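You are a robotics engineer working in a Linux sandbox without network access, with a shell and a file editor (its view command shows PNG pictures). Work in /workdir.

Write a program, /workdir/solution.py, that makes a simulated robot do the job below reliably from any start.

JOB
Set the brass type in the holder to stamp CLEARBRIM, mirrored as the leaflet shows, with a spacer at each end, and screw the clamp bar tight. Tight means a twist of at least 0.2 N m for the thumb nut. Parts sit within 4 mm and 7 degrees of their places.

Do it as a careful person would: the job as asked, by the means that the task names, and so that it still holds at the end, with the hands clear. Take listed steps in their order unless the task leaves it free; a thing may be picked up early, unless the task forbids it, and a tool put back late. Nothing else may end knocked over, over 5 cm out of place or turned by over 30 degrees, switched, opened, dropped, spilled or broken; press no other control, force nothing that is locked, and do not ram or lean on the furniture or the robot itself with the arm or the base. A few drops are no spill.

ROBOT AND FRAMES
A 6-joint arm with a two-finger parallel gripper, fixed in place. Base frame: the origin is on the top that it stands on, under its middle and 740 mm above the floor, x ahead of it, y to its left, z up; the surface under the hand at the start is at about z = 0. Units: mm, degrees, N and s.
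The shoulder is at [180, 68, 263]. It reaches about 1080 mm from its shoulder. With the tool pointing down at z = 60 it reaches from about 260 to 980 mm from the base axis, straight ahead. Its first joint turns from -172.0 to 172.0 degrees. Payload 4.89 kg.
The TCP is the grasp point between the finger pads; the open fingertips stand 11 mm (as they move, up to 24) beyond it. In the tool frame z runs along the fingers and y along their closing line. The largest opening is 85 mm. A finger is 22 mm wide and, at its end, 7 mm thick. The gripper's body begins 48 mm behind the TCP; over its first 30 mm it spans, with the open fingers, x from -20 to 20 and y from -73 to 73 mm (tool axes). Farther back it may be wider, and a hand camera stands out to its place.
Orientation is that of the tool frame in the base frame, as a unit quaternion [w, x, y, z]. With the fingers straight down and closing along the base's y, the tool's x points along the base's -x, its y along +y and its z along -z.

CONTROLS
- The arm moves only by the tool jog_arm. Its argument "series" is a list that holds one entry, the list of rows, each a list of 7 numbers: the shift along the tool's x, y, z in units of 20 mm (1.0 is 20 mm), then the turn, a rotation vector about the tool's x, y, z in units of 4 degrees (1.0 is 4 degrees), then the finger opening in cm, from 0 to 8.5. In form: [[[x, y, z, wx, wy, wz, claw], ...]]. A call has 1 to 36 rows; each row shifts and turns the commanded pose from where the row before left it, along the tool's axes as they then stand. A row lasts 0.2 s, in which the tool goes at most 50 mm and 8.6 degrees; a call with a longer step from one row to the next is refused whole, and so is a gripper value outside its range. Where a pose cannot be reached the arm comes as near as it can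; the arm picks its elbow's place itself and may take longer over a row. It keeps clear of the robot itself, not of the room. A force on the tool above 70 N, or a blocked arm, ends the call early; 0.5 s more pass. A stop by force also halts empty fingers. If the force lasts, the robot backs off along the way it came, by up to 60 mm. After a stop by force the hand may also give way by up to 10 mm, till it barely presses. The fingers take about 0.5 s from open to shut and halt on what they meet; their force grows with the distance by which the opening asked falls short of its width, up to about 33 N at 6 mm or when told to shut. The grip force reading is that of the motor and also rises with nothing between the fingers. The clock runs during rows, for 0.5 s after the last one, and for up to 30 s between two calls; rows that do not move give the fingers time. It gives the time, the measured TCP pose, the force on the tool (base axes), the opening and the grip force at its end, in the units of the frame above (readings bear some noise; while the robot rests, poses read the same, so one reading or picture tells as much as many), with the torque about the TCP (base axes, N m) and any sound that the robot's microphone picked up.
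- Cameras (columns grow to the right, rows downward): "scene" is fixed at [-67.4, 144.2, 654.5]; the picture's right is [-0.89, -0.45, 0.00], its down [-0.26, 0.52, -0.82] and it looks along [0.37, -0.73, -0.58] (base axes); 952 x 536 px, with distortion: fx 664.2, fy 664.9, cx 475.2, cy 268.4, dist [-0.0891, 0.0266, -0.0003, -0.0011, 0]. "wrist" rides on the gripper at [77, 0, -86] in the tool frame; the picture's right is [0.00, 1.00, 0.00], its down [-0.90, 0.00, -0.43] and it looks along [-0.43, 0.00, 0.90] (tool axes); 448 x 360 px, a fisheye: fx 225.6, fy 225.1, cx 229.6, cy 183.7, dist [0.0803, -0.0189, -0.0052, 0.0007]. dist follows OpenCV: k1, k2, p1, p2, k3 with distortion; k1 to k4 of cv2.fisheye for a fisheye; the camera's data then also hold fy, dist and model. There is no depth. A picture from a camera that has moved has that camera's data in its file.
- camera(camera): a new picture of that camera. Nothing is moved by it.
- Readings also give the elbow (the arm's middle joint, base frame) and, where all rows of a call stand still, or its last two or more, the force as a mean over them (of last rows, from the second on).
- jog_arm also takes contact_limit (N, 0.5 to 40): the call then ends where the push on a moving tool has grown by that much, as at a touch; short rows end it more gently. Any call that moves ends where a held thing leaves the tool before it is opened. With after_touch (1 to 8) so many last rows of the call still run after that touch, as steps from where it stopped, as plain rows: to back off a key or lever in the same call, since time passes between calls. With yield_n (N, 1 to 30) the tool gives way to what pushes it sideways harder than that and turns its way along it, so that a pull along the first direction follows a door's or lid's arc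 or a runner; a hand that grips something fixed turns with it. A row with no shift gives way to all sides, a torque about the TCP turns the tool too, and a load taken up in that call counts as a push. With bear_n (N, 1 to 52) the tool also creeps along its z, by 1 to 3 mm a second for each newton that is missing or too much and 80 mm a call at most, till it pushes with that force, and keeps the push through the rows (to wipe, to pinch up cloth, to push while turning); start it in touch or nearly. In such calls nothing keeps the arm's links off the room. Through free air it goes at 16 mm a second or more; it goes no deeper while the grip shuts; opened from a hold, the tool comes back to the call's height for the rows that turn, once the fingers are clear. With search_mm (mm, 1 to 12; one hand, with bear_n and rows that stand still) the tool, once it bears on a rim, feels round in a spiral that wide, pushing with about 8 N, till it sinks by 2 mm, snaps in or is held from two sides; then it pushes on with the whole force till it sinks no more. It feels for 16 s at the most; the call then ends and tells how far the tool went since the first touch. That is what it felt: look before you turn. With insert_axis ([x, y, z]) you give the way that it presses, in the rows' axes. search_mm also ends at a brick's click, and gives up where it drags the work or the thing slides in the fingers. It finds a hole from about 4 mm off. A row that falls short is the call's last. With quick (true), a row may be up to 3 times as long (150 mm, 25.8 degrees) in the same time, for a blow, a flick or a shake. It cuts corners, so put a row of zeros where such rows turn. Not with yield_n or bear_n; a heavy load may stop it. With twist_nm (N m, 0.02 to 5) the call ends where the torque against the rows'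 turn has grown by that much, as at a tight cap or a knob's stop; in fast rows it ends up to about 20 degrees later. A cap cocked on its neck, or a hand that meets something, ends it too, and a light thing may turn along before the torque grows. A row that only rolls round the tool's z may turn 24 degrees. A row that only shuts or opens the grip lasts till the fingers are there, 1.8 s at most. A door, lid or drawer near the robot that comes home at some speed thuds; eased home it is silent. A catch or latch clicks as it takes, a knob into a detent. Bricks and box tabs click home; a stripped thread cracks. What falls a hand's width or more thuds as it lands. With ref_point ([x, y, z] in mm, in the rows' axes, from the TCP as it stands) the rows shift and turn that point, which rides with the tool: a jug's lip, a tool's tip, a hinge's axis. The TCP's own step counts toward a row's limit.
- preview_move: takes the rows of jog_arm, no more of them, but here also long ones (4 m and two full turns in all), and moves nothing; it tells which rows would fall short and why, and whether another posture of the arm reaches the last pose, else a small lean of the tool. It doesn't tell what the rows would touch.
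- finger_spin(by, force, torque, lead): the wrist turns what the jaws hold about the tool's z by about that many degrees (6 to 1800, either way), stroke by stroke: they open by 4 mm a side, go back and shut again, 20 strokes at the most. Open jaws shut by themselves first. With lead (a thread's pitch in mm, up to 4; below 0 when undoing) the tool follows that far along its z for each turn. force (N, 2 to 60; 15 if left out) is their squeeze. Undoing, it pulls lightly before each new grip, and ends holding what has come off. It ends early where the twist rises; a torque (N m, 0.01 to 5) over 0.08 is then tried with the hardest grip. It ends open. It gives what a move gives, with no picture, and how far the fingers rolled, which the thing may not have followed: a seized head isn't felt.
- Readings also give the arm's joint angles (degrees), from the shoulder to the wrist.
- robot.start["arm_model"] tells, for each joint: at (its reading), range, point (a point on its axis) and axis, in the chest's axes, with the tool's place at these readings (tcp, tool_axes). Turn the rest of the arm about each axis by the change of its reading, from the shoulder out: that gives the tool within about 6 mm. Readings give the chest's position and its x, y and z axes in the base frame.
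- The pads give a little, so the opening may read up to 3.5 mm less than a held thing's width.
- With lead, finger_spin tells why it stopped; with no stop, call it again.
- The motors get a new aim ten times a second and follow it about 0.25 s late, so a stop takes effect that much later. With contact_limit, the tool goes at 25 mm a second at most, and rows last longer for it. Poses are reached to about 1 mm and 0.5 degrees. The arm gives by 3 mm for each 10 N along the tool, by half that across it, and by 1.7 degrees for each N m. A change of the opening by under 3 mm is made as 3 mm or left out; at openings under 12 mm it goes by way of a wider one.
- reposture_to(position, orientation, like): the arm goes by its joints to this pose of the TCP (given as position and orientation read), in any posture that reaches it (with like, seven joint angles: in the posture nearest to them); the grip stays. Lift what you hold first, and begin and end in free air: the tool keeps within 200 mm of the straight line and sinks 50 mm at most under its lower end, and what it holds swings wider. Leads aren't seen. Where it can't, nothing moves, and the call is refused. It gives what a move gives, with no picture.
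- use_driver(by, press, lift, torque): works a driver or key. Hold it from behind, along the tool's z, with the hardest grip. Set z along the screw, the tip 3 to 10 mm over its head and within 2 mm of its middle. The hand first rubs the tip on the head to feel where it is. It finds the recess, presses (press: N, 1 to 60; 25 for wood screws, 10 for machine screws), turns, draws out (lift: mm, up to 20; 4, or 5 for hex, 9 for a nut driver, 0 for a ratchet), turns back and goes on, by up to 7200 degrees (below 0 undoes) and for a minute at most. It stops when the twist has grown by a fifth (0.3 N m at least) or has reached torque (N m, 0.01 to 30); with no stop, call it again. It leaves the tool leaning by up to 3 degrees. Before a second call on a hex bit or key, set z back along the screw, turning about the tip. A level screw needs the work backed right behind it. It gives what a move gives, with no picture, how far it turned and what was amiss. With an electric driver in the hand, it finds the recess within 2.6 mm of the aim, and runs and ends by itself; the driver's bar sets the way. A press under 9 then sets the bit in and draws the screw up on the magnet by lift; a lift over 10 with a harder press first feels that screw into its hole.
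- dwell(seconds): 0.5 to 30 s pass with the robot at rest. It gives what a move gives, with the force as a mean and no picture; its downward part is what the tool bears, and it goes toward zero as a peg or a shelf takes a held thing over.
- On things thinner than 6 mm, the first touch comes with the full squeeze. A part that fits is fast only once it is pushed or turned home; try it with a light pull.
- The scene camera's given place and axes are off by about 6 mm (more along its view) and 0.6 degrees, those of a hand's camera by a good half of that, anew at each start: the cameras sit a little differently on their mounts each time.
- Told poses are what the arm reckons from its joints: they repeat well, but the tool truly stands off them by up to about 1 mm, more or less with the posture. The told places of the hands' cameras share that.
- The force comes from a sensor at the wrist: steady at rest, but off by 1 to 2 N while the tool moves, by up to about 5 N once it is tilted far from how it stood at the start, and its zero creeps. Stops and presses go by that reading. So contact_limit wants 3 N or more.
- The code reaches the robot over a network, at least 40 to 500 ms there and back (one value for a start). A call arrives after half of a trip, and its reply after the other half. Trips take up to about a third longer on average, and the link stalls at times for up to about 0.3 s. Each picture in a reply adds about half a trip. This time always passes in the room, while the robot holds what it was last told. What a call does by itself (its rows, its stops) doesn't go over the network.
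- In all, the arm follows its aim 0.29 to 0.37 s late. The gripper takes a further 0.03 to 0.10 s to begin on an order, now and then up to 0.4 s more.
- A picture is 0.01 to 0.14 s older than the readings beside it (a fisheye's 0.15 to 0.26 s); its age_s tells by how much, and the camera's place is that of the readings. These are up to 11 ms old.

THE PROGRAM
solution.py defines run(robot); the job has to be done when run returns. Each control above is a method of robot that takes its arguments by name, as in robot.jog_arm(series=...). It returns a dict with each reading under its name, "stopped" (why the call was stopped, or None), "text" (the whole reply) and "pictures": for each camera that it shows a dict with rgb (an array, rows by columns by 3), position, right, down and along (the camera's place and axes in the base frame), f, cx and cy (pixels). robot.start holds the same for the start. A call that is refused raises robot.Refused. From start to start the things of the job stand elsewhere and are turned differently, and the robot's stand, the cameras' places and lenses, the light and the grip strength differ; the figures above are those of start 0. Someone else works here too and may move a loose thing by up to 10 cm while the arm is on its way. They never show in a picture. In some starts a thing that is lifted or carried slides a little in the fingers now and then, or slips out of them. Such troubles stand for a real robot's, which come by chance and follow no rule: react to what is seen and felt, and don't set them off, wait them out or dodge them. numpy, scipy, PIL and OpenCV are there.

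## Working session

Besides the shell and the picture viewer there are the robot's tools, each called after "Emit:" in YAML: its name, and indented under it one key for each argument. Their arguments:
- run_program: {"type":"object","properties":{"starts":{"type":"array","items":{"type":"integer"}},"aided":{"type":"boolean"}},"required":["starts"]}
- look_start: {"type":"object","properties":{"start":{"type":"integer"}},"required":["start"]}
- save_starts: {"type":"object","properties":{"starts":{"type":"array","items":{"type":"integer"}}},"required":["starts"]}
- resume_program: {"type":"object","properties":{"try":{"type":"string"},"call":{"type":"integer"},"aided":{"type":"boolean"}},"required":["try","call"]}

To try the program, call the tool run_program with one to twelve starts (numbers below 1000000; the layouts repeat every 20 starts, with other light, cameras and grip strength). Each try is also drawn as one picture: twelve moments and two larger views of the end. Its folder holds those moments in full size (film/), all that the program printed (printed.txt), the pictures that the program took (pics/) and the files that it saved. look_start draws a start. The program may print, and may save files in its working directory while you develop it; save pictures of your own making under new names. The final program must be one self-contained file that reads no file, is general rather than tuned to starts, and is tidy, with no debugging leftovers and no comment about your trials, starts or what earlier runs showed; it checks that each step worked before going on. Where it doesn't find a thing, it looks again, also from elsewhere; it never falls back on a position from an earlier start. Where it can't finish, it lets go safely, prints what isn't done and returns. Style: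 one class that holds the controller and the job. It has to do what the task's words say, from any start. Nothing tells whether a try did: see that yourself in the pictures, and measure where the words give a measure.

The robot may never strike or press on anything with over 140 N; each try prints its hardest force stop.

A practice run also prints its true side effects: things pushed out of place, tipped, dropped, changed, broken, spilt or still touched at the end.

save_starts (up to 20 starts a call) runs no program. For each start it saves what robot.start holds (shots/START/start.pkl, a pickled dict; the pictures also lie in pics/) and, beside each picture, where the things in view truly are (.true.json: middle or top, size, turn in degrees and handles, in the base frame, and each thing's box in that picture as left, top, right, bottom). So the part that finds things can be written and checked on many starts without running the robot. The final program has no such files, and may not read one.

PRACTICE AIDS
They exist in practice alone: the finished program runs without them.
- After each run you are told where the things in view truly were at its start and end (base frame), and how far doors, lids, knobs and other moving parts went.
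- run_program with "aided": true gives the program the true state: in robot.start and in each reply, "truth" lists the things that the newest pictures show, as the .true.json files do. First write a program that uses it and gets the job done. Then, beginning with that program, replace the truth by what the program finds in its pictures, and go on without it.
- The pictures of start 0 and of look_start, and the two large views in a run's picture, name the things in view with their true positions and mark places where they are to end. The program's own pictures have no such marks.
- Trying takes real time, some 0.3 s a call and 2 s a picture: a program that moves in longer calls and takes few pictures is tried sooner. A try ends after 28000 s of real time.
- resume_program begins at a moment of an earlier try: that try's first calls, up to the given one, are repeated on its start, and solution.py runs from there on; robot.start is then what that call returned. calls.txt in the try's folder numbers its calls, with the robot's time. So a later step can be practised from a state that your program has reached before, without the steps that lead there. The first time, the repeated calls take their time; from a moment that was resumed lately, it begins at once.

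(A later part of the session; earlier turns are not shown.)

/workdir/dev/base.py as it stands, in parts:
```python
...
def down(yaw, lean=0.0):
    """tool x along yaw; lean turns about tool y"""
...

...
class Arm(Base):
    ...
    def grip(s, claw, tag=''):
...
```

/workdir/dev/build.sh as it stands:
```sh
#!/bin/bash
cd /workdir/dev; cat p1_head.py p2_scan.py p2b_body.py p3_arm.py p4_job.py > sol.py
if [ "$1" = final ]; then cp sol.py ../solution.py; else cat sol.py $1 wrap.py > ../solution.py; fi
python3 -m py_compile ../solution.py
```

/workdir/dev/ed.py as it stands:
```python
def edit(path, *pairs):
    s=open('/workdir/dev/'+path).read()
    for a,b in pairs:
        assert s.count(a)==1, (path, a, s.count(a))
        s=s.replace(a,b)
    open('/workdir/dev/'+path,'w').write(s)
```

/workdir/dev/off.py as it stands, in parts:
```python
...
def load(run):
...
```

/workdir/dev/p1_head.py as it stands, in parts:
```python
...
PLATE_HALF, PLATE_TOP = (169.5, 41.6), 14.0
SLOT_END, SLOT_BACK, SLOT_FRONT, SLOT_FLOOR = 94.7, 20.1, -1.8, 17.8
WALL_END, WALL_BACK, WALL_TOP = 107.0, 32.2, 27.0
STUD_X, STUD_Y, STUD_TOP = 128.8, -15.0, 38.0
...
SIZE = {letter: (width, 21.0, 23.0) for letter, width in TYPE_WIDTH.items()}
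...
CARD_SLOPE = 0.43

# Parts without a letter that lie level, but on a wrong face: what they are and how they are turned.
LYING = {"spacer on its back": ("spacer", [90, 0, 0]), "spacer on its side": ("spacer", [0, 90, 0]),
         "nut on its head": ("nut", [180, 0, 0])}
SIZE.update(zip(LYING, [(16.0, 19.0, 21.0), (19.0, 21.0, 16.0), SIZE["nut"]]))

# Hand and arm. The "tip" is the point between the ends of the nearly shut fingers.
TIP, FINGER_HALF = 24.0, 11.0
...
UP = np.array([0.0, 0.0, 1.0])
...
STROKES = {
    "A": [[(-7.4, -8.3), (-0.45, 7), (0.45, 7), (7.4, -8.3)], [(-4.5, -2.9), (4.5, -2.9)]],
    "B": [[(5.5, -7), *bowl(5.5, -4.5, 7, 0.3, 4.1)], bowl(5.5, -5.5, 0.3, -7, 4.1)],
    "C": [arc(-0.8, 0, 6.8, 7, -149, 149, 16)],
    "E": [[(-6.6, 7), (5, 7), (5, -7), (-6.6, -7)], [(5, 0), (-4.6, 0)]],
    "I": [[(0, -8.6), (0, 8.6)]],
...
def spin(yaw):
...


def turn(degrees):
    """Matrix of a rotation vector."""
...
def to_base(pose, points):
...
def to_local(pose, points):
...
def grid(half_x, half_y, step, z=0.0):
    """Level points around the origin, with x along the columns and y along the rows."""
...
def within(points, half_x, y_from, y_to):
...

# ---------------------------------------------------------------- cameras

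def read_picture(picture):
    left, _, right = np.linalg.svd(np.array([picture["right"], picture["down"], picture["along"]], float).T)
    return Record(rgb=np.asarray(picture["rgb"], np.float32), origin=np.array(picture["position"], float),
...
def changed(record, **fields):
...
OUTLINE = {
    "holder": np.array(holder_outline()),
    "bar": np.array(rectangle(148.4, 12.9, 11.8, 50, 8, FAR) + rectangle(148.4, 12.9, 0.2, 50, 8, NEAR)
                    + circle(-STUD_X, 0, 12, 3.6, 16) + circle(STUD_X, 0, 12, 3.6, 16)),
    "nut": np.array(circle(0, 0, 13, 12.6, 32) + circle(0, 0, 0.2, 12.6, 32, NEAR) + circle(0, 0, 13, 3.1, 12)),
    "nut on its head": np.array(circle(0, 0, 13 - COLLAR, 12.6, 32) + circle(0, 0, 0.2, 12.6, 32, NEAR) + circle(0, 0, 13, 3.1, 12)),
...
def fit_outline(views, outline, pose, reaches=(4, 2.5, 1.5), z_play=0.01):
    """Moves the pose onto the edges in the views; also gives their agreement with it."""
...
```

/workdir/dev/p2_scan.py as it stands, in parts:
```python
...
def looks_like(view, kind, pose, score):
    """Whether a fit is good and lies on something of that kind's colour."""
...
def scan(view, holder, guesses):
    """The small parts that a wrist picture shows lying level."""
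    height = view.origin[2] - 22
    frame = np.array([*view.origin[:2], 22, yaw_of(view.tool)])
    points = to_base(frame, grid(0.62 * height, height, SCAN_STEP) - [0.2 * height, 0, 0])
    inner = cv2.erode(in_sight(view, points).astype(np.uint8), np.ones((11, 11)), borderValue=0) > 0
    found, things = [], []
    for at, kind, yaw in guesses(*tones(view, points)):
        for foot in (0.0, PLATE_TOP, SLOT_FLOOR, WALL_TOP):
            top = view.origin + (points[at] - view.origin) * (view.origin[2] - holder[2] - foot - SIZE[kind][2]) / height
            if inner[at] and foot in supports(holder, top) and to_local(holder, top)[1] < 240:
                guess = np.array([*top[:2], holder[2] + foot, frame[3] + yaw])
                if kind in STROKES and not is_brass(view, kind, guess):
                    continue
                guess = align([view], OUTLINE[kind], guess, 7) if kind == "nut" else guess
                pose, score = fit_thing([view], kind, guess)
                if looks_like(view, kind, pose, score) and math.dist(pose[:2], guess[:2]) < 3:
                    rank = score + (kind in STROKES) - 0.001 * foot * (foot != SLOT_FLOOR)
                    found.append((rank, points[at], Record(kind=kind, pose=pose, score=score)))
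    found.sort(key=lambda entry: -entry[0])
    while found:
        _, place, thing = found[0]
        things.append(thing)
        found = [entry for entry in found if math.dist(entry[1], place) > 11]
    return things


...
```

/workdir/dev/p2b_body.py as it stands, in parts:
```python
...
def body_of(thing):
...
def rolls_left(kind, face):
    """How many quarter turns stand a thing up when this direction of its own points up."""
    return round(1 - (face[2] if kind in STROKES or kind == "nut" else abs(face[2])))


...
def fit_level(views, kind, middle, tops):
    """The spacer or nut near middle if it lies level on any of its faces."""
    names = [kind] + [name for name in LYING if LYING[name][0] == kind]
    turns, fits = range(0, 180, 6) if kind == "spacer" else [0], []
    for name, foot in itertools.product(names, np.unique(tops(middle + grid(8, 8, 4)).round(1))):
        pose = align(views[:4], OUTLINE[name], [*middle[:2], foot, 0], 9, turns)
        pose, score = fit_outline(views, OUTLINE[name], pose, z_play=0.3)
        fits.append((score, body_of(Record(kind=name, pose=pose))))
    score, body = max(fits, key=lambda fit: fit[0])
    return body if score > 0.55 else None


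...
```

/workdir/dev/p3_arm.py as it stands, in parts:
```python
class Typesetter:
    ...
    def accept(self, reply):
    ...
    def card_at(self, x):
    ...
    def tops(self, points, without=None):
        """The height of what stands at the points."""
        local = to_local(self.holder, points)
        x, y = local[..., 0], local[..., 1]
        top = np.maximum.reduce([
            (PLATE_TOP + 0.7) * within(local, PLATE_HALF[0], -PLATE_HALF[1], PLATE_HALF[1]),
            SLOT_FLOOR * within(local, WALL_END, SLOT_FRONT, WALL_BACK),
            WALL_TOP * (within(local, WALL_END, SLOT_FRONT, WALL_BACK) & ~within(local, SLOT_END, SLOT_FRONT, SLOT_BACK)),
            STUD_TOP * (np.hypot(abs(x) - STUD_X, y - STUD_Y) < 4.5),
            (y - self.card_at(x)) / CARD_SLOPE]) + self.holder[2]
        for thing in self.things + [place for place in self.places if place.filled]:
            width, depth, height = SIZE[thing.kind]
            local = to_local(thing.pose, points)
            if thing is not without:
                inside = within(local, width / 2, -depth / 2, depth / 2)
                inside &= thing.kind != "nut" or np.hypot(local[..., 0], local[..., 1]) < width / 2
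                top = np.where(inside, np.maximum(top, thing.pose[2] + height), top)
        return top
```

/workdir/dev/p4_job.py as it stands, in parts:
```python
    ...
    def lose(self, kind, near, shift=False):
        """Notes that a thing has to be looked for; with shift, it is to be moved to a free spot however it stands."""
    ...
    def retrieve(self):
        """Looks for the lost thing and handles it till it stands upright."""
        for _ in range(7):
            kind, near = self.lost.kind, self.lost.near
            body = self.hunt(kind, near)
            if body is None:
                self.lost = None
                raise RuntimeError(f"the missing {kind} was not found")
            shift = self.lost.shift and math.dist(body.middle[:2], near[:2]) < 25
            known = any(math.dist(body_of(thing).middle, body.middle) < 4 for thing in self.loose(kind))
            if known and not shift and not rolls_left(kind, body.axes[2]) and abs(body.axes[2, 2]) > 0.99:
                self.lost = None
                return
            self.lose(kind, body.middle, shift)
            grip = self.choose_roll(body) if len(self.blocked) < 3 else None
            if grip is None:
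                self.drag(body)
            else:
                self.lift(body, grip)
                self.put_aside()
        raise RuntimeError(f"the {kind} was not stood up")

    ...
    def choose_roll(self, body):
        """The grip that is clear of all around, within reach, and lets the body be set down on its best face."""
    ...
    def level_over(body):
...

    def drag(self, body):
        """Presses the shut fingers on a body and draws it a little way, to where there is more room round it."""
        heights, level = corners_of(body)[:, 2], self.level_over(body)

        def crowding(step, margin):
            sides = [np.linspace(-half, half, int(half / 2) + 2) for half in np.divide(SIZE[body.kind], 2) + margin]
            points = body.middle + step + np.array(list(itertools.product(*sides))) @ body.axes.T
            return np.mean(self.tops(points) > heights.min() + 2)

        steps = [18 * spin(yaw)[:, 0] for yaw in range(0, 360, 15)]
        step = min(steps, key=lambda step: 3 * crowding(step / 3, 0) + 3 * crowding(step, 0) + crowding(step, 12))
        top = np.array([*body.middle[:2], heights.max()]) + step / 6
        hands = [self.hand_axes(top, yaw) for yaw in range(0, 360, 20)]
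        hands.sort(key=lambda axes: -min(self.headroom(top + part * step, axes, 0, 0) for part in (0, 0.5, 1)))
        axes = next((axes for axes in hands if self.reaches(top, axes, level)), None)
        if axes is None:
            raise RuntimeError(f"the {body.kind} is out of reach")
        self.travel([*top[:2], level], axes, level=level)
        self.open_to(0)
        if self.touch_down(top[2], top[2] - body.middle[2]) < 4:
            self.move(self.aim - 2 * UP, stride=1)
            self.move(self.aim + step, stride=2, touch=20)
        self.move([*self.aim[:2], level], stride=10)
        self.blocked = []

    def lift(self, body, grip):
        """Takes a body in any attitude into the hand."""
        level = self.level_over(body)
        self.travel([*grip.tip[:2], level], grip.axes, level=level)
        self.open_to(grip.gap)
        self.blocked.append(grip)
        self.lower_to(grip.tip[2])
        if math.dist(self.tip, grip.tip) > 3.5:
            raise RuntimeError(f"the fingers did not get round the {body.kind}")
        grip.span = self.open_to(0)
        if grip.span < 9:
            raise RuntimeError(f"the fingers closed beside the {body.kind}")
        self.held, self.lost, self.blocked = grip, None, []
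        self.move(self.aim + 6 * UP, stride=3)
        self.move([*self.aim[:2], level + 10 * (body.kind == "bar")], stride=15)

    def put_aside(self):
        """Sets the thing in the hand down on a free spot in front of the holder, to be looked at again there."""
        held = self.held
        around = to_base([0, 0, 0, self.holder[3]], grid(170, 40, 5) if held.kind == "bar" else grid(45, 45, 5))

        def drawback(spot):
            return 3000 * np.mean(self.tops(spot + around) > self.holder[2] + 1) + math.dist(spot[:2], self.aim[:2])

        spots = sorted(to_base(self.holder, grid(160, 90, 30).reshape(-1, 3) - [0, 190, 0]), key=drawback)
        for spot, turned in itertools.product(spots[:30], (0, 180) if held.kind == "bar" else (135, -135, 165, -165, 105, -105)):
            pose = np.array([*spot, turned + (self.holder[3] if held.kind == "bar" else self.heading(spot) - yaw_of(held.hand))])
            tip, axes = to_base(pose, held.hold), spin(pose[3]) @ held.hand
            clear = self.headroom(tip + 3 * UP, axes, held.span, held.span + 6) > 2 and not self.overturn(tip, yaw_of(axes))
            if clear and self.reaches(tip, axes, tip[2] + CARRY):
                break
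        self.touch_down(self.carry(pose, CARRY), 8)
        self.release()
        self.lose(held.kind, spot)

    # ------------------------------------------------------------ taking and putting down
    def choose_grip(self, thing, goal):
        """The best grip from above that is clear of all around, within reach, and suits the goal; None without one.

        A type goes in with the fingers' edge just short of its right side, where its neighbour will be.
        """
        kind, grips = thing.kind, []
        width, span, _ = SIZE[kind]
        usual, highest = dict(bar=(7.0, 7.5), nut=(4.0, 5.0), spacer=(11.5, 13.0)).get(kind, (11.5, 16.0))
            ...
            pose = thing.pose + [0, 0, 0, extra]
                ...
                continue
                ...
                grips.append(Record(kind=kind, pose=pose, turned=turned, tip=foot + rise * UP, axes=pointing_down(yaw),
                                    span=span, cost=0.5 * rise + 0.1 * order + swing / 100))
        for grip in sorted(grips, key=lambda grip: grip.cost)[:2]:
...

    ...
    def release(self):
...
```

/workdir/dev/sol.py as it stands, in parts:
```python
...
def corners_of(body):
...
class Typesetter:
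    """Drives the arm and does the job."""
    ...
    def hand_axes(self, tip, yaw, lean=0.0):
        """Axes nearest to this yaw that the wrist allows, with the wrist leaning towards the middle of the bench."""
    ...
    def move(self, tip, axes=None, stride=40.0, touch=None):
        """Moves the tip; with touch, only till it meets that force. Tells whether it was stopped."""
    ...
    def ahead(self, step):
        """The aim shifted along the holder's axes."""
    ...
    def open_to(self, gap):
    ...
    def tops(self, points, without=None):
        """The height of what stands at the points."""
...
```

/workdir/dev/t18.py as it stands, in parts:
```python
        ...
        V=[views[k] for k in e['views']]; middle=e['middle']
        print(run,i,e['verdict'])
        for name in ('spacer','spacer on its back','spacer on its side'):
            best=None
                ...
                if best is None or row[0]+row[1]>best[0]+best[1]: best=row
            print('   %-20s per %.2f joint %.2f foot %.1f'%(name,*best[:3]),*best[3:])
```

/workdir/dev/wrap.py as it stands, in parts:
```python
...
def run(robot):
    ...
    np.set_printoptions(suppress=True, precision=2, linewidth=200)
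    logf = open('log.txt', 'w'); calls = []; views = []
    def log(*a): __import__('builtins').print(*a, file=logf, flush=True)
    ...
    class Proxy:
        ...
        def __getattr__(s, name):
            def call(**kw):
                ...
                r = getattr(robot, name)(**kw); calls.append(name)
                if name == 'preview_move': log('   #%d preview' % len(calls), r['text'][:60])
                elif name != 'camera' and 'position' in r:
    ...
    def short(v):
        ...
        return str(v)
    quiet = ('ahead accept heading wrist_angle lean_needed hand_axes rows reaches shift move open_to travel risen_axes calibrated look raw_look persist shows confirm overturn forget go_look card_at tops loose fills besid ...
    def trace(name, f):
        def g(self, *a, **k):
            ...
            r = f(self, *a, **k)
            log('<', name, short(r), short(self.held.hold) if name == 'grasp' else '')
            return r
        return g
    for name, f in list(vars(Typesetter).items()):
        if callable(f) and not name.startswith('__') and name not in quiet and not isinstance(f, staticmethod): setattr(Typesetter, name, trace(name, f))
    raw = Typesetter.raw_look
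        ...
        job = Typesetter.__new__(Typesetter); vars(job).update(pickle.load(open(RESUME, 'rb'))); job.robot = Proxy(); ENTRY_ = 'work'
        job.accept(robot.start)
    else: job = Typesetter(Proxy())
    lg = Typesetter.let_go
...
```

View /workdir/dev/z.png

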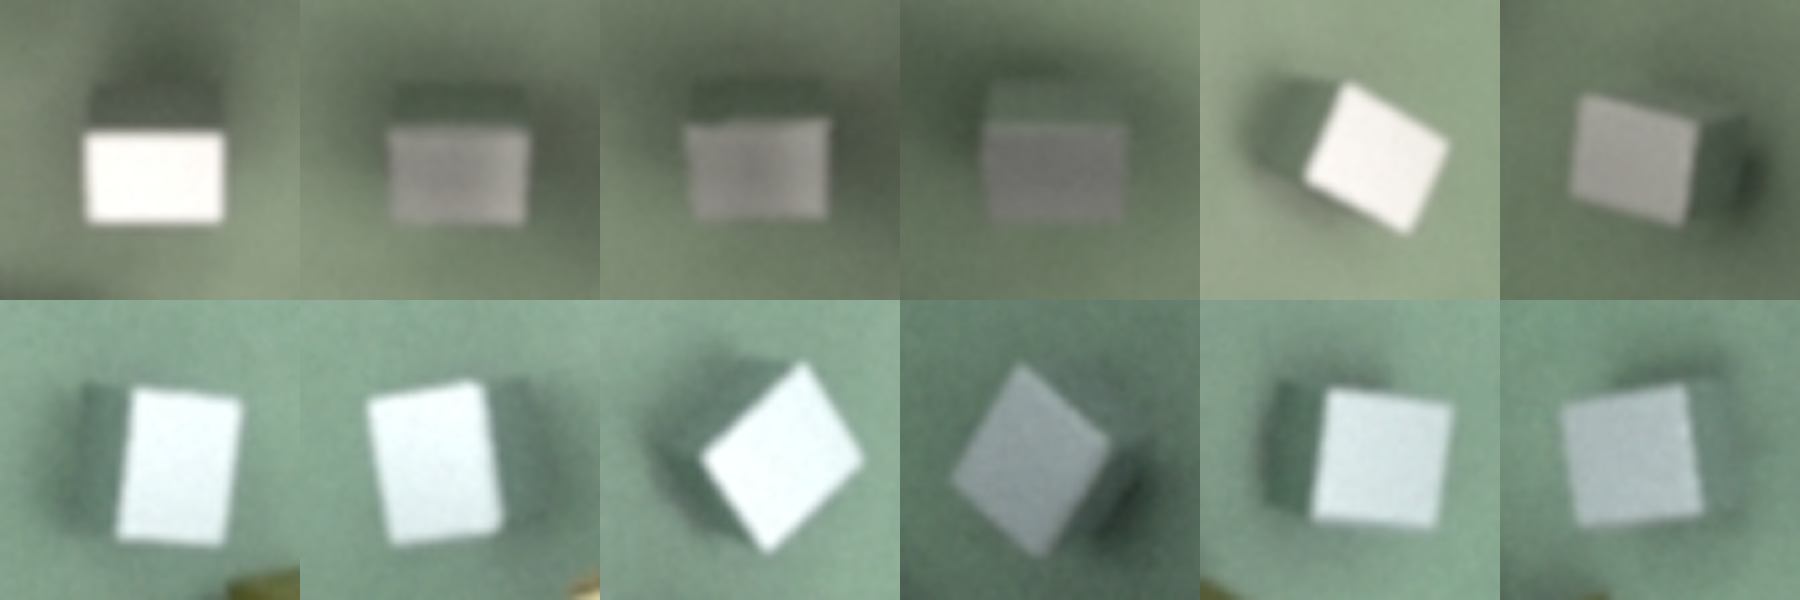

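```bash
cd /workdir/dev; cat > e2.py <<'E'
from ed import edit
edit('p1_head.py',
('''# Parts without a letter that lie level, but on a wrong face: what they are and how they are turned.
LYING = {"spacer on its back": ("spacer", [90, 0, 0]), "spacer on its side": ("spacer", [0, 90, 0]),
         "nut on its head": ("nut", [180, 0, 0])}
SIZE.update(zip(LYING, [(16.0, 19.0, 21.0), (19.0, 21.0, 16.0), SIZE["nut"]]))
''','''# Parts without a letter that lie level, but on a wrong face: what they are and how they are turned.
# A spacer's foot is chamfered, so that face shows smaller than its top.
LYING = {"spacer on its back": ("spacer", [90, 0, 0]), "spacer on its side": ("spacer", [0, 90, 0]),
         "spacer on its head": ("spacer", [180, 0, 0]), "nut on its head": ("nut", [180, 0, 0])}
SIZE.update(zip(LYING, [(16.0, 18.4, 21.0), (18.4, 21.0, 16.0), (14.8, 19.8, 19.0), SIZE["nut"]]))
'''),
('''

# ---------------------------------------------------------------- cameras
''','''

def holder_top(local):
    """The holder's height at points in its own frame."""
    block = within(local, WALL_END, SLOT_FRONT, WALL_BACK)
    return np.maximum.reduce([
        (PLATE_TOP + 0.7) * within(local, PLATE_HALF[0], -PLATE_HALF[1], PLATE_HALF[1]),
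        SLOT_FLOOR * block,
        WALL_TOP * (block & ~within(local, SLOT_END, SLOT_FRONT, SLOT_BACK)),
        STUD_TOP * (np.hypot(abs(local[..., 0]) - STUD_X, local[..., 1] - STUD_Y) < 4.5)])


# ---------------------------------------------------------------- cameras
'''))
edit('p3_arm.py',
('''        x, y = local[..., 0], local[..., 1]
        top = np.maximum.reduce([
            (PLATE_TOP + 0.7) * within(local, PLATE_HALF[0], -PLATE_HALF[1], PLATE_HALF[1]),
            SLOT_FLOOR * within(local, WALL_END, SLOT_FRONT, WALL_BACK),
            WALL_TOP * (within(local, WALL_END, SLOT_FRONT, WALL_BACK) & ~within(local, SLOT_END, SLOT_FRONT, SLOT_BACK)),
            STUD_TOP * (np.hypot(abs(x) - STUD_X, y - STUD_Y) < 4.5),
            (y - self.card_at(x)) / CARD_SLOPE]) + self.holder[2]
''','''        top = np.maximum(holder_top(local), (local[..., 1] - self.card_at(local[..., 0])) / CARD_SLOPE) + self.holder[2]
'''),
("        self.blocked = []\n","        self.blocked, self.top_way = [], UP\n"))
edit('p2_scan.py',
('''                if looks_like(view, kind, pose, score) and math.dist(pose[:2], guess[:2]) < 3:
''','''                under = to_local(holder, to_base(pose, grid(SIZE[kind][0] / 2 - 2.5, 8, 1)))
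                if math.dist(pose[:2], guess[:2]) < 3 and holder_top(under).max() < foot + 1 and looks_like(view, kind, pose, score):
'''))
edit('p2b_body.py',
('(face[2] if kind in STROKES or kind == "nut" else abs(face[2]))','(abs(face[2]) if kind == "bar" else face[2])'),
('''        pose, score = fit_outline(views, OUTLINE[name], pose, z_play=0.3)
        fits.append((score, body_of(Record(kind=name, pose=pose))))
    score, body = max(fits, key=lambda fit: fit[0])
    return body if score > 0.55 else None
''','''        pose, together = fit_outline(views, OUTLINE[name], pose, z_play=0.3)
        singly = np.mean([fit_outline([view], OUTLINE[name], [*pose[:2], foot, pose[3]], (3, 2, 1.5))[1] for view in views])
        fits.append(((together + 2 * singly) / 3, body_of(Record(kind=name, pose=pose))))
    score, body = max(fits, key=lambda fit: fit[0])
    return body if score > 0.6 else None
'''))
edit('p4_job.py',
('''            shift = self.lost.shift and''','''            if kind == "spacer" and body.axes[:2, 2] @ self.top_way[:2] < 0:
                body.axes = spin(180) @ body.axes
            shift = self.lost.shift and'''),
('''        """Looks for the lost thing and handles it till it stands upright."""
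''','''        """Looks for the lost thing and handles it till it stands upright.

        A lying spacer looks alike from both ends; its top is taken to point the way that it was laid down.
        """
'''),
("for _ in range(7):\n            kind, near","for _ in range(9):\n            kind, near"),
("        self.held, self.lost, self.blocked = grip, None, []\n","        self.held, self.lost, self.blocked = changed(grip, top_way=body.axes[:, 2] @ grip.axes), None, []\n"),
("""        self.release()
        self.lose(held.kind, spot)
""","""        self.top_way = self.axes @ held.top_way
        self.release()
        self.lose(held.kind, spot)
"""),
("span=span, cost=0.5","span=span, top_way=-UP, cost=0.5"),
)
edit('wrap.py',
("            log('<', name, short(r), short(self.held.hold) if name == 'grasp' else '')\n",
"""            log('<', name, short(r), short(self.held.hold) if name == 'grasp' else '')
            if name in ('examine', 'examine_bar'):
                for t in TRUTH:
                    if 'centre' in t and math.dist(t['centre'][:2], a[-1][:2]) < 30: log('  truth', t['name'], t['centre'], t['yaw'], 'tilt', t.get('tilt'), t.get('foot_top_z'))
"""),
("                if name == 'preview_move'","                if name == 'camera' and r.get('truth'): TRUTH[:] = r['truth']\n                if name == 'preview_move'"),
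("calls = []; views = []","calls = []; views = []; TRUTH = []"),
("'ahead accept","'succeeds ahead accept"),
("job.accept(robot.start)\n","job.accept(robot.start); vars(job).setdefault('top_way', UP)\n"),
)
E
python3 e2.py; ./build.sh; sed -i "s/for name in ('spacer','spacer on its back','spacer on its side')/for name in ('spacer','spacer on its back','spacer on its side','spacer on its head')/; s/print('   %-20s per %.2f joint %.2f foot %.1f'%(name,\*best\[:3\]),\*best\[3:\])/print('%s %.2f(%.2f,%.2f)'%(name[-4:],(2*best[0]+best[1])\/3,*best[:2]),end='  ')/; s/print(run,i,e\['verdict'\])/print('\\\\n',run,i,e['verdict'][-18:],end=' ')/" t18.py; python3 t18.py 026_start12 025_start12 025_start9 025_start11 2>&1 | cut -c1-170
```

```text
 026_start12 0  up [-1.  0.  0.]> acer 0.48(0.52,0.41)  back 0.35(0.40,0.24)  side 0.78(0.84,0.66)  head 0.47(0.56,0.29)  
 026_start12 1  up [-1.  0.  0.]> acer 0.49(0.52,0.41)  back 0.32(0.39,0.20)  side 0.77(0.86,0.60)  head 0.30(0.35,0.20)  
 026_start12 2  up [-1.  0.  0.]> acer 0.62(0.67,0.52)  back 0.35(0.34,0.38)  side 0.80(0.89,0.62)  head 0.48(0.51,0.43)  
 026_start12 3 None acer 0.60(0.65,0.50)  back 0.48(0.50,0.43)  side 0.63(0.70,0.49)  head 0.84(0.93,0.66)  
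 026_start12 4 None acer 0.46(0.49,0.39)  back 0.47(0.53,0.35)  side 0.52(0.57,0.41)  head 0.54(0.54,0.56)  
 025_start12 0  up [-1.  0.  0.]> acer 0.32(0.35,0.27)  back 0.27(0.29,0.23)  side 0.75(0.82,0.60)  head 0.32(0.38,0.21)  
 025_start12 1 None acer 0.52(0.58,0.40)  back 0.26(0.31,0.18)  side 0.77(0.84,0.62)  head 0.52(0.58,0.40)  
 025_start12 2 None acer 0.34(0.38,0.27)  back 0.31(0.34,0.23)  side 0.36(0.41,0.27)  head 0.34(0.36,0.30)  
 025_start12 6  up [-1.  0.  0.]> acer 0.34(0.39,0.25)  back 0.33(0.38,0.22)  side 0.78(0.84,0.65)  head 0.43(0.49,0.32)  
 025_start12 10 None acer 0.48(0.53,0.38)  back 0.46(0.52,0.33)  side 0.50(0.55,0.42)  head 0.56(0.59,0.48)  
 025_start9 0 92] up [0. 0. 1.]> acer 0.78(0.78,0.79)  back 0.54(0.50,0.61)  side 0.67(0.71,0.58)  head 0.91(0.94,0.85)  
 025_start9 2 79] up [0. 0. 1.]> acer 0.79(0.78,0.83)  back 0.55(0.51,0.64)  side 0.70(0.73,0.64)  head 0.97(0.99,0.91)  
 025_start9 3 7 ] up [0. 0. 1.]> acer 0.78(0.79,0.77)  back 0.59(0.58,0.62)  side 0.69(0.72,0.62)  head 0.96(1.00,0.89)  
 025_start9 14 83] up [0. 0. 1.]> acer 0.98(1.00,0.95)  back 0.77(0.78,0.75)  side 0.63(0.60,0.69)  head 0.48(0.50,0.44)  
 025_start11 0 79] up [0. 0. 1.]> acer 0.89(0.99,0.69)  back 0.69(0.78,0.50)  side 0.58(0.64,0.45)  head 0.49(0.50,0.48)  
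 025_start11 1 09] up [0. 0. 1.]> acer 0.94(1.00,0.82)  back 0.73(0.78,0.64)  side 0.62(0.65,0.56)  head 0.48(0.50,0.45)  
 025_start11 2  up [-1.  0.  0.]> acer 0.66(0.69,0.60)  back 0.44(0.47,0.39)  side 0.87(0.93,0.77)  head 0.45(0.50,0.36)  
 025_start11 3  up [-1.  0.  0.]> acer 0.63(0.63,0.62)  back 0.44(0.38,0.58)  side 0.94(1.00,0.83)  head 0.48(0.48,0.49)  
 025_start11 4 56] up [0. 0. 1.]> acer 0.96(1.00,0.88)  back 0.74(0.78,0.66)  side 0.61(0.59,0.66)  head 0.49(0.50,0.46)  
 025_start11 5 11] up [0. 0. 1.]> acer 0.92(1.00,0.76)  back 0.72(0.78,0.60)  side 0.61(0.62,0.58)  head 0.48(0.50,0.45)  
```

```bash
cd /workdir/dev; cat > chaos.py <<'E'

_check = Typesetter.check_hold
RNG = None
def check_hold(self):
    global PLAN, RNG
    if RNG is None:
        RNG = np.random.default_rng(int(abs(self.holder[0]) * 100) + globals().get('SEED', 0))
        if PLAN is None:
            PLAN = {k: 1 for k in ['spacer', 'nut', *RNG.choice(list('CLEARBIM'), 3, replace=False)]}
            PLAN['bar'] = int(RNG.random() < 0.5)
    kind = self.held.kind
    if PLAN.get(kind) and (RNG.random() < 0.6 or kind in ('nut', 'bar')):
        PLAN[kind] -= 1
        big = kind == 'bar'
        self.move(self.aim + [0, 0, RNG.uniform(4, 14)])
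        self.move(self.ahead([RNG.uniform(-25, 25), RNG.uniform(-80, 5), 0]), self.aim_axes @ turn([0, RNG.uniform(-3, 3) if big else RNG.choice([-1, 1]) * RNG.uniform(10, 30), RNG.uniform(-8, 8)]))
        held, self.held = self.held, None
        self.open_to(45); self.open_to(0); self.held = held
        self.move(self.aim)
    _check(self)
Typesetter.check_hold = check_hold
E
cat > x_r.py <<'E'
RESUME='/workdir/runs/025_start11/state_1062.pkl'
MAXCALLS=900
PLAN={'nut':4}
E
cat chaos.py >> x_r.py; ./build.sh x_r.py; cat > lg.sh <<'E'
#!/bin/bash
grep -E '^(!!|  truth|Trace|\w+Error|< (examine|choose_roll|nut_height|twist|hunt None)|> (drag|start_|press_|set_piece))' /workdir/runs/$1/log.txt | cut -c1-${2:-150}
E
```

```text
(no output)
```

Emit:
resume_program:
  try: "025_start11"
  call: 1062
  aided: true

```text
start 11: the program ran to its end; ended at 2960 s after 901 calls; force stops 0; side effects: none; picture: runs/027_start11/film.png
truly, at the start (base frame, mm): end spacer middle [868.0, -315.0, 10.0], turned 175.0 degrees; letter c type middle [341.0, -140.0, 12.0], turned 77.0 degrees; letter l type middle [709.0, -51.0, 12.0], turned 10.0 degrees; letter e type middle [800.0, -276.0, 12.0], turned -170.0 degrees; letter a type middle [668.0, -309.0, 12.0], turned -74.0 degrees; letter r type middle [514.0, -139.0, 12.0], turned -47.0 degrees; letter b type middle [461.0, -171.0, 12.0], turned -167.0 degrees; letter r type middle [379.0, -316.0, 12.0], turned 150.0 degrees; letter i type middle [754.0, -84.0, 12.0], turned 146.0 degrees; letter m type middle [531.0, -91.0, 12.0], turned -146.0 degrees; end spacer middle [228.0, -47.0, 10.0], turned -50.0 degrees; clamp bar middle [500.0, -10.0, 6.0], turned -10.0 degrees; thumb nut middle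 [505.0, -287.0, 7.0], turned 125.0 degrees; thumb nut middle [699.0, -147.0, 7.0], turned -172.0 degrees; letter t type middle [325.0, -195.0, 12.0], turned -180.0 degrees; letter p type middle [637.0, -135.0, 12.0], turned 176.0 degrees
truly, at the end (base frame, mm): end spacer middle [634.0, -240.0, 28.0], turned -180.0 degrees; letter c type middle [480.0, -240.0, 30.0], turned -180.0 degrees; letter l type middle [497.0, -240.0, 30.0], turned -180.0 degrees; letter e type middle [512.0, -240.0, 30.0], turned -180.0 degrees; letter a type middle [530.0, -240.0, 30.0], turned -180.0 degrees; letter r type middle [549.0, -240.0, 30.0], turned -180.0 degrees; letter b type middle [566.0, -240.0, 30.0], turned -180.0 degrees; letter r type middle [583.0, -240.0, 30.0], turned -180.0 degrees; letter i type middle [597.0, -240.0, 30.0], turned -180.0 degrees; letter m type middle [615.0, -240.0, 30.0], turned -180.0 degrees; end spacer middle [463.0, -240.0, 28.0], turned -180.0 degrees; clamp bar middle [505.0, -164.0, 6.0], turned 0.0 degrees; thumb nut middle [505.0, -287.0, 7.0], turned 125.0 degrees; thumb nut middle [699.0, -147.0, 7.0], turned -172.0 degrees; letter p type middle [637.0, -135.0, 12.0], turned 176.0 degrees; letter t type middle [325.0, -195.0, 12.0], turned -180.0 degrees
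Mishap: the bar was not stood up
Mishap: the bar was not stood up
Mishap: the bar was not stood up
Mishap: the bar was not stood up
Mishap: the bar was not stood up
    if len(calls) > globals().get('MAXCALLS', 1500): raise TimeoutError('call budget')
                                                     ^^^^^^^^^^^^^^^^^^^^^^^^^^^^^^^^^
TimeoutError: call budget
```

```bash
cd /workdir/dev; ./lg.sh 027_start11
```

```text
< examine_bar <bar [ 535.54 -166.11    6.2 ] up [0. 0. 1.]> 
  truth clamp bar [536.0, -166.0, 6.0] 0.0 tilt 0 [0.0, 12.0]
> start_bar [<bar [ 549.98 -215.47   14.2   179.98]>] 
< examine_bar <bar [ 535.45 -165.48    6.2 ] up [0. 0. 1.]> 
  truth clamp bar [536.0, -166.0, 6.0] 0.0 tilt 0 [0.0, 12.0]
< choose_roll None 
> drag [<bar [ 535.45 -165.48    6.2 ] up [0. 0. 1.]>] 
< examine_bar <bar [ 519.42 -161.12    6.2 ] up [0. 0. 1.]> 
  truth clamp bar [520.0, -162.0, 6.0] 0.0 tilt 0 [0.0, 12.0]
< choose_roll None 
> drag [<bar [ 519.42 -161.12    6.2 ] up [0. 0. 1.]>] 
< examine_bar <bar [ 503.09 -162.32    6.2 ] up [0. 0. 1.]> 
  truth clamp bar [503.0, -163.0, 6.0] 0.0 tilt 0 [0.0, 12.0]
< choose_roll None 
> drag [<bar [ 503.09 -162.32    6.2 ] up [0. 0. 1.]>] 
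< examine_bar <bar [ 520.48 -162.64    6.2 ] up [0. 0. 1.]> 
  truth clamp bar [520.0, -163.0, 6.0] 0.0 tilt 0 [0.0, 12.0]
< choose_roll None 
> drag [<bar [ 520.48 -162.64    6.2 ] up [0. 0. 1.]>] 
< examine_bar <bar [ 503.6  -163.27    6.2 ] up [0. 0. 1.]> 
  truth clamp bar [504.0, -163.0, 6.0] 0.0 tilt 0 [0.0, 12.0]
< choose_roll None 
> drag [<bar [ 503.6  -163.27    6.2 ] up [0. 0. 1.]>] 
< examine_bar <bar [ 521.97 -163.12    6.2 ] up [0. 0. 1.]> 
  truth clamp bar [521.0, -164.0, 6.0] 0.0 tilt 0 [0.0, 12.0]
< choose_roll None 
> drag [<bar [ 521.97 -163.12    6.2 ] up [0. 0. 1.]>] 
< examine_bar <bar [ 504.22 -164.11    6.2 ] up [0. 0. 1.]> 
  truth clamp bar [505.0, -164.0, 6.0] 0.0 tilt 0 [0.0, 12.0]
< choose_roll None 
> drag [<bar [ 504.22 -164.11    6.2 ] up [0. 0. 1.]>] 
< examine_bar <bar [ 521.96 -159.58    6.2 ] up [0. 0. 1.]> 
  truth clamp bar [522.0, -160.0, 6.0] 0.0 tilt 0 [0.0, 12.0]
< choose_roll None 
> drag [<bar [ 521.96 -159.58    6.2 ] up [0. 0. 1.]>] 
< examine_bar <bar [ 505.28 -159.76    6.2 ] up [0. 0. 1.]> 
  truth clamp bar [506.0, -160.0, 6.0] 0.0 tilt 0 [0.0, 12.0]
< choose_roll None 
> drag [<bar [ 505.28 -159.76    6.2 ] up [0. 0. 1.]>] 
!! Mishap: the bar was not stood up
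< examine_bar <bar [ 522.72 -160.81    6.2 ] up [0. 0. 1.]> 
  truth clamp bar [523.0, -161.0, 6.0] 0.0 tilt 0 [0.0, 12.0]
< choose_roll None 
> drag [<bar [ 522.72 -160.81    6.2 ] up [0. 0. 1.]>] 
< examine_bar <bar [ 504.62 -160.64    6.2 ] up [0. 0. 1.]> 
  truth clamp bar [505.0, -161.0, 6.0] 0.0 tilt 0 [0.0, 12.0]
< choose_roll None 
> drag [<bar [ 504.62 -160.64    6.2 ] up [0. 0. 1.]>] 
< examine_bar <bar [ 522.1  -160.81    6.2 ] up [0. 0. 1.]> 
  truth clamp bar [522.0, -161.0, 6.0] 0.0 tilt 0 [0.0, 12.0]
< choose_roll None 
> drag [<bar [ 522.1  -160.81    6.2 ] up [0. 0. 1.]>] 
< examine_bar <bar [ 505.02 -161.47    6.2 ] up [0. 0. 1.]> 
  truth clamp bar [505.0, -162.0, 6.0] 0.0 tilt 0 [0.0, 12.0]
< choose_roll None 
> drag [<bar [ 505.02 -161.47    6.2 ] up [0. 0. 1.]>] 
< examine_bar <bar [ 522.61 -161.43    6.2 ] up [0. 0. 1.]> 
  truth clamp bar [523.0, -162.0, 6.0] 0.0 tilt 0 [0.0, 12.0]
< choose_roll None 
> drag [<bar [ 522.61 -161.43    6.2 ] up [0. 0. 1.]>] 
< examine_bar <bar [ 505.45 -161.57    6.2 ] up [0. 0. 1.]> 
  truth clamp bar [506.0, -162.0, 6.0] 0.0 tilt 0 [0.0, 12.0]
< choose_roll None 
> drag [<bar [ 505.45 -161.57    6.2 ] up [0. 0. 1.]>] 
< examine_bar <bar [ 522.97 -161.61    6.2 ] up [0. 0. 1.]> 
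  truth clamp bar [523.0, -162.0, 6.0] 0.0 tilt 0 [0.0, 12.0]
< choose_roll None 
> drag [<bar [ 522.97 -161.61    6.2 ] up [0. 0. 1.]>] 
< examine_bar <bar [ 505.62 -162.1     6.2 ] up [0. 0. 1.]> 
  truth clamp bar [506.0, -162.0, 6.0] 0.0 tilt 0 [0.0, 12.0]
< choose_roll None 
> drag [<bar [ 505.62 -162.1     6.2 ] up [0. 0. 1.]>] 
< examine_bar <bar [ 522.71 -162.12    6.2 ] up [0. 0. 1.]> 
  truth clamp bar [522.0, -162.0, 6.0] 0.0 tilt 0 [0.0, 12.0]
< choose_roll None 
> drag [<bar [ 522.71 -162.12    6.2 ] up [0. 0. 1.]>] 
!! Mishap: the bar was not stood up
< examine_bar <bar [ 504.83 -161.78    6.2 ] up [0. 0. 1.]> 
  truth clamp bar [505.0, -162.0, 6.0] 0.0 tilt 0 [0.0, 12.0]
< choose_roll None 
> drag [<bar [ 504.83 -161.78    6.2 ] up [0. 0. 1.]>] 
< examine_bar <bar [ 522.34 -162.26    6.2 ] up [0. 0. 1.]> 
  truth clamp bar [522.0, -163.0, 6.0] 0.0 tilt 0 [0.0, 12.0]
< choose_roll None 
> drag [<bar [ 522.34 -162.26    6.2 ] up [0. 0. 1.]>] 
< examine_bar <bar [ 504.76 -161.94    6.2 ] up [0. 0. 1.]> 
  truth clamp bar [505.0, -163.0, 6.0] 0.0 tilt 0 [0.0, 12.0]
< choose_roll None 
> drag [<bar [ 504.76 -161.94    6.2 ] up [0. 0. 1.]>] 
< examine_bar <bar [ 522.51 -162.61    6.2 ] up [0. 0. 1.]> 
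  truth clamp bar [522.0, -163.0, 6.0] 0.0 tilt 0 [0.0, 12.0]
< choose_roll None 
> drag [<bar [ 522.51 -162.61    6.2 ] up [0. 0. 1.]>] 
< examine_bar <bar [ 504.98 -163.2     6.2 ] up [0. 0. 1.]> 
  truth clamp bar [505.0, -163.0, 6.0] 0.0 tilt 0 [0.0, 12.0]
< choose_roll None 
> drag [<bar [ 504.98 -163.2     6.2 ] up [0. 0. 1.]>] 
< examine_bar <bar [ 521.89 -162.4     6.2 ] up [0. 0. 1.]> 
  truth clamp bar [522.0, -163.0, 6.0] 0.0 tilt 0 [0.0, 12.0]
< choose_roll None 
> drag [<bar [ 521.89 -162.4     6.2 ] up [0. 0. 1.]>] 
< examine_bar <bar [ 504.73 -162.64    6.2 ] up [0. 0. 1.]> 
  truth clamp bar [505.0, -163.0, 6.0] 0.0 tilt 0 [0.0, 12.0]
< choose_roll None 
> drag [<bar [ 504.73 -162.64    6.2 ] up [0. 0. 1.]>] 
< examine_bar <bar [ 522.25 -162.72    6.2 ] up [0. 0. 1.]> 
  truth clamp bar [522.0, -163.0, 6.0] 0.0 tilt 0 [0.0, 12.0]
< choose_roll None 
> drag [<bar [ 522.25 -162.72    6.2 ] up [0. 0. 1.]>] 
< examine_bar <bar [ 504.89 -162.27    6.2 ] up [0. 0. 1.]> 
  truth clamp bar [505.0, -163.0, 6.0] 0.0 tilt 0 [0.0, 12.0]
< choose_roll None 
> drag [<bar [ 504.89 -162.27    6.2 ] up [0. 0. 1.]>] 
!! Mishap: the bar was not stood up
< examine_bar <bar [ 520.75 -162.68    6.2 ] up [0. 0. 1.]> 
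  truth clamp bar [521.0, -163.0, 6.0] 0.0 tilt 0 [0.0, 12.0]
< choose_roll None 
> drag [<bar [ 520.75 -162.68    6.2 ] up [0. 0. 1.]>] 
< examine_bar <bar [ 503.37 -162.72    6.2 ] up [0. 0. 1.]> 
  truth clamp bar [504.0, -163.0, 6.0] 0.0 tilt 0 [0.0, 12.0]
< choose_roll None 
> drag [<bar [ 503.37 -162.72    6.2 ] up [0. 0. 1.]>] 
< examine_bar <bar [ 520.62 -162.63    6.2 ] up [0. 0. 1.]> 
  truth clamp bar [521.0, -163.0, 6.0] 0.0 tilt 0 [0.0, 12.0]
< choose_roll None 
> drag [<bar [ 520.62 -162.63    6.2 ] up [0. 0. 1.]>] 
< examine_bar <bar [ 503.14 -163.21    6.2 ] up [0. 0. 1.]> 
  truth clamp bar [503.0, -163.0, 6.0] 0.0 tilt 0 [0.0, 12.0]
< choose_roll None 
> drag [<bar [ 503.14 -163.21    6.2 ] up [0. 0. 1.]>] 
< examine_bar <bar [ 519.29 -162.88    6.2 ] up [0. 0. 1.]> 
  truth clamp bar [520.0, -163.0, 6.0] 0.0 tilt 0 [0.0, 12.0]
< choose_roll None 
> drag [<bar [ 519.29 -162.88    6.2 ] up [0. 0. 1.]>] 
< examine_bar <bar [ 503.35 -163.26    6.2 ] up [0. 0. 1.]> 
  truth clamp bar [504.0, -164.0, 6.0] 0.0 tilt 0 [0.0, 12.0]
< choose_roll None 
> drag [<bar [ 503.35 -163.26    6.2 ] up [0. 0. 1.]>] 
< examine_bar <bar [ 521.4  -164.18    6.2 ] up [0. 0. 1.]> 
  truth clamp bar [521.0, -164.0, 6.0] 0.0 tilt 0 [0.0, 12.0]
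< choose_roll None 
> drag [<bar [ 521.4  -164.18    6.2 ] up [0. 0. 1.]>] 
< examine_bar <bar [ 504.45 -158.53    6.2 ] up [0. 0. 1.]> 
  truth clamp bar [505.0, -159.0, 6.0] 0.0 tilt 0 [0.0, 12.0]
< choose_roll None 
> drag [<bar [ 504.45 -158.53    6.2 ] up [0. 0. 1.]>] 
< examine_bar <bar [ 520.25 -162.94    6.2 ] up [0. 0. 1.]> 
  truth clamp bar [520.0, -164.0, 6.0] 0.0 tilt 0 [0.0, 12.0]
< choose_roll None 
> drag [<bar [ 520.25 -162.94    6.2 ] up [0. 0. 1.]>] 
!! Mishap: the bar was not stood up
< examine_bar <bar [ 502.82 -163.63    6.2 ] up [0. 0. 1.]> 
  truth clamp bar [503.0, -164.0, 6.0] 0.0 tilt 0 [0.0, 12.0]
< choose_roll None 
> drag [<bar [ 502.82 -163.63    6.2 ] up [0. 0. 1.]>] 
< examine_bar <bar [ 520.11 -164.02    6.2 ] up [0. 0. 1.]> 
  truth clamp bar [520.0, -164.0, 6.0] 0.0 tilt 0 [0.0, 12.0]
< choose_roll None 
> drag [<bar [ 520.11 -164.02    6.2 ] up [0. 0. 1.]>] 
< examine_bar <bar [ 503.76 -160.14    6.2 ] up [0. 0. 1.]> 
  truth clamp bar [504.0, -161.0, 6.0] 0.0 tilt 0 [0.0, 12.0]
< choose_roll None 
> drag [<bar [ 503.76 -160.14    6.2 ] up [0. 0. 1.]>] 
< examine_bar <bar [ 521.54 -160.56    6.2 ] up [0. 0. 1.]> 
  truth clamp bar [522.0, -161.0, 6.0] 0.0 tilt 0 [0.0, 12.0]
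< choose_roll None 
> drag [<bar [ 521.54 -160.56    6.2 ] up [0. 0. 1.]>] 
< examine_bar <bar [ 503.47 -160.16    6.2 ] up [0. 0. 1.]> 
  truth clamp bar [504.0, -161.0, 6.0] 0.0 tilt 0 [0.0, 12.0]
< choose_roll None 
> drag [<bar [ 503.47 -160.16    6.2 ] up [0. 0. 1.]>] 
< examine_bar <bar [ 521.66 -161.05    6.2 ] up [0. 0. 1.]> 
  truth clamp bar [522.0, -161.0, 6.0] 0.0 tilt 0 [0.0, 12.0]
< choose_roll None 
> drag [<bar [ 521.66 -161.05    6.2 ] up [0. 0. 1.]>] 
< examine_bar <bar [ 504.43 -160.7     6.2 ] up [0. 0. 1.]> 
  truth clamp bar [505.0, -161.0, 6.0] 0.0 tilt 0 [0.0, 12.0]
< choose_roll None 
> drag [<bar [ 504.43 -160.7     6.2 ] up [0. 0. 1.]>] 
< examine_bar <bar [ 521.07 -161.99    6.2 ] up [0. 0. 1.]> 
  truth clamp bar [521.0, -162.0, 6.0] 0.0 tilt 0 [0.0, 12.0]
< choose_roll None 
> drag [<bar [ 521.07 -161.99    6.2 ] up [0. 0. 1.]>] 
< examine_bar <bar [ 504.02 -162.2     6.2 ] up [0. 0. 1.]> 
  truth clamp bar [504.0, -163.0, 6.0] 0.0 tilt 0 [0.0, 12.0]
< choose_roll None 
> drag [<bar [ 504.02 -162.2     6.2 ] up [0. 0. 1.]>] 
!! Mishap: the bar was not stood up
< examine_bar <bar [ 521.9  -162.33    6.2 ] up [0. 0. 1.]> 
  truth clamp bar [522.0, -163.0, 6.0] 0.0 tilt 0 [0.0, 12.0]
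< choose_roll None 
> drag [<bar [ 521.9  -162.33    6.2 ] up [0. 0. 1.]>] 
< examine_bar <bar [ 504.4  -162.42    6.2 ] up [0. 0. 1.]> 
  truth clamp bar [505.0, -163.0, 6.0] 0.0 tilt 0 [0.0, 12.0]
< choose_roll None 
> drag [<bar [ 504.4  -162.42    6.2 ] up [0. 0. 1.]>] 
< examine_bar <bar [ 522.3  -163.09    6.2 ] up [0. 0. 1.]> 
  truth clamp bar [522.0, -164.0, 6.0] 0.0 tilt 0 [0.0, 12.0]
< choose_roll None 
> drag [<bar [ 522.3  -163.09    6.2 ] up [0. 0. 1.]>] 
< examine_bar <bar [ 504.24 -163.39    6.2 ] up [0. 0. 1.]> 
  truth clamp bar [505.0, -164.0, 6.0] 0.0 tilt 0 [0.0, 12.0]
< choose_roll None 
> drag [<bar [ 504.24 -163.39    6.2 ] up [0. 0. 1.]>] 
Traceback (most recent call last):
TimeoutError: call budget
!!     if len(calls) > globals().get('MAXCALLS', 1500): raise TimeoutError('call budget')
TimeoutError: call budget
```

```bash
cd /workdir/dev; cat > e3.py <<'E'
from ed import edit
s=open('p4_job.py').read()
i=s.index("        heights, level = corners_of(body)[:, 2], self.level_over(body)"); j=s.index("        hands = [self.hand_axes(top, yaw)")
s=s[:i]+'''        step, level = self.way_out(body), self.level_over(body)
        top = np.array([*body.middle[:2], corners_of(body)[:, 2].max()]) + step / 6
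'''+s[j:]
s=s.replace('''    def drag(self, body):
        """Presses the shut fingers on a body and draws it a little way, to where there is more room round it."""
''','''    def way_out(self, body):
        """The short step that gives the fingers the most room round a body and runs it into the least."""
        sides = [np.linspace(-size / 2, size / 2, int(size / 4) + 2) for size in SIZE[body.kind]]
        flesh = body.middle + np.array(list(itertools.product(*sides))) @ body.axes.T
        steps = [spin(yaw)[:, 0] for yaw in range(0, 360, 15)]
        around, low = body.middle + np.multiply.outer((16, 22, 28, 34), steps), flesh[:, 2].min() + 2

        def drawback(step):
            path = flesh + np.multiply.outer((0.3, 0.6, 1), step)[:, None]
            stuck = np.mean(holder_top(to_local(self.holder, path)) + self.holder[2] > low)
            return 20 * stuck + np.mean(self.tops(path) > low) + 3 * np.mean(self.tops(around + step) > low)

        return min(np.multiply(18, steps), key=drawback)

    def drag(self, body):
        """Presses the shut fingers on a body and draws it out of a tight spot."""
''')
open('p4_job.py','w').write(s)
E
python3 e3.py; ./build.sh x_r.py; cat > t21.py <<'E'
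from off import *
def state(f):
    job=Typesetter.__new__(Typesetter); vars(job).update(pickle.load(open('/workdir/runs/'+f,'rb'))); job.reaches=lambda *a:True; return job
for f,kind,pose in [('025_start11/state_1088.pkl','bar',[535.5,-166,0.2,0]),('025_start9/state_1211.pkl','bar',[559,-124.3,0.6,0]),('025_start12/state_122.pkl','spacer on its side',[444.57,-264.81,12.74,176.64])]:
    job=state(f); b=body_of(Record(kind=kind,pose=np.array(pose,float)))
    for i in range(4):
        g=job.choose_roll(b)
        print(kind,to_local(job.holder,b.middle),g and g.tip)
        if g: break
        b.middle=b.middle+job.way_out(b)
E
python3 t21.py
```

```text
bar [ 14.5  -64.46   6.  ] None
bar [ 27.23 -77.18   6.  ] [ 528.77 -153.27    5.1 ]
bar [ -8.83 -56.34   6.  ] None
bar [-17.84 -71.92   6.  ] None
bar [-35.23 -76.57   6.  ] [ 591.39 -104.05    5.5 ]
spacer on its side [104.33 -16.33  20.94] None
spacer on its side [113.37 -31.9   20.94] [ 435.69 -247.22   17.2 ]
```

Emit:
resume_program:
  try: "025_start11"
  call: 1062
  aided: true

```text
start 11: the program ran to its end; ended at 2830 s after 901 calls; force stops 0; side effects: none; picture: runs/028_start11/film.png
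truly, at the start (base frame, mm): end spacer middle [868.0, -315.0, 10.0], turned 175.0 degrees; letter c type middle [341.0, -140.0, 12.0], turned 77.0 degrees; letter l type middle [709.0, -51.0, 12.0], turned 10.0 degrees; letter e type middle [800.0, -276.0, 12.0], turned -170.0 degrees; letter a type middle [668.0, -309.0, 12.0], turned -74.0 degrees; letter r type middle [514.0, -139.0, 12.0], turned -47.0 degrees; letter b type middle [461.0, -171.0, 12.0], turned -167.0 degrees; letter r type middle [379.0, -316.0, 12.0], turned 150.0 degrees; letter i type middle [754.0, -84.0, 12.0], turned 146.0 degrees; letter m type middle [531.0, -91.0, 12.0], turned -146.0 degrees; end spacer middle [228.0, -47.0, 10.0], turned -50.0 degrees; clamp bar middle [500.0, -10.0, 6.0], turned -10.0 degrees; thumb nut middle [505.0, -287.0, 7.0], turned 125.0 degrees; thumb nut middle [699.0, -147.0, 7.0], turned -172.0 degrees; letter t type middle [325.0, -195.0, 12.0], turned -180.0 degrees; letter p type middle [637.0, -135.0, 12.0], turned 176.0 degrees
truly, at the end (base frame, mm): end spacer middle [634.0, -240.0, 28.0], turned -180.0 degrees; letter c type middle [480.0, -240.0, 30.0], turned 180.0 degrees; letter l type middle [497.0, -240.0, 30.0], turned 180.0 degrees; letter e type middle [512.0, -240.0, 30.0], turned 180.0 degrees; letter a type middle [530.0, -240.0, 30.0], turned 180.0 degrees; letter r type middle [549.0, -240.0, 30.0], turned 180.0 degrees; letter b type middle [566.0, -240.0, 30.0], turned 180.0 degrees; letter r type middle [583.0, -240.0, 30.0], turned -180.0 degrees; letter i type middle [598.0, -240.0, 30.0], turned -180.0 degrees; letter m type middle [615.0, -240.0, 30.0], turned -180.0 degrees; end spacer middle [463.0, -240.0,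 28.0], turned 180.0 degrees; clamp bar middle [550.0, -216.0, 20.0], turned 180.0 degrees; thumb nut middle [505.0, -287.0, 7.0], turned 125.0 degrees; thumb nut middle [629.0, -158.0, 7.0], turned -18.0 degrees; letter t type middle [325.0, -195.0, 12.0], turned -180.0 degrees; letter p type middle [637.0, -133.0, 12.0], turned 180.0 degrees
Mishap: the missing bar was not found
Mishap: the nut slipped in the fingers
Mishap: the nut slipped in the fingers
    if len(calls) > globals().get('MAXCALLS', 1500): raise TimeoutError('call budget')
                                                     ^^^^^^^^^^^^^^^^^^^^^^^^^^^^^^^^^
TimeoutError: call budget
```

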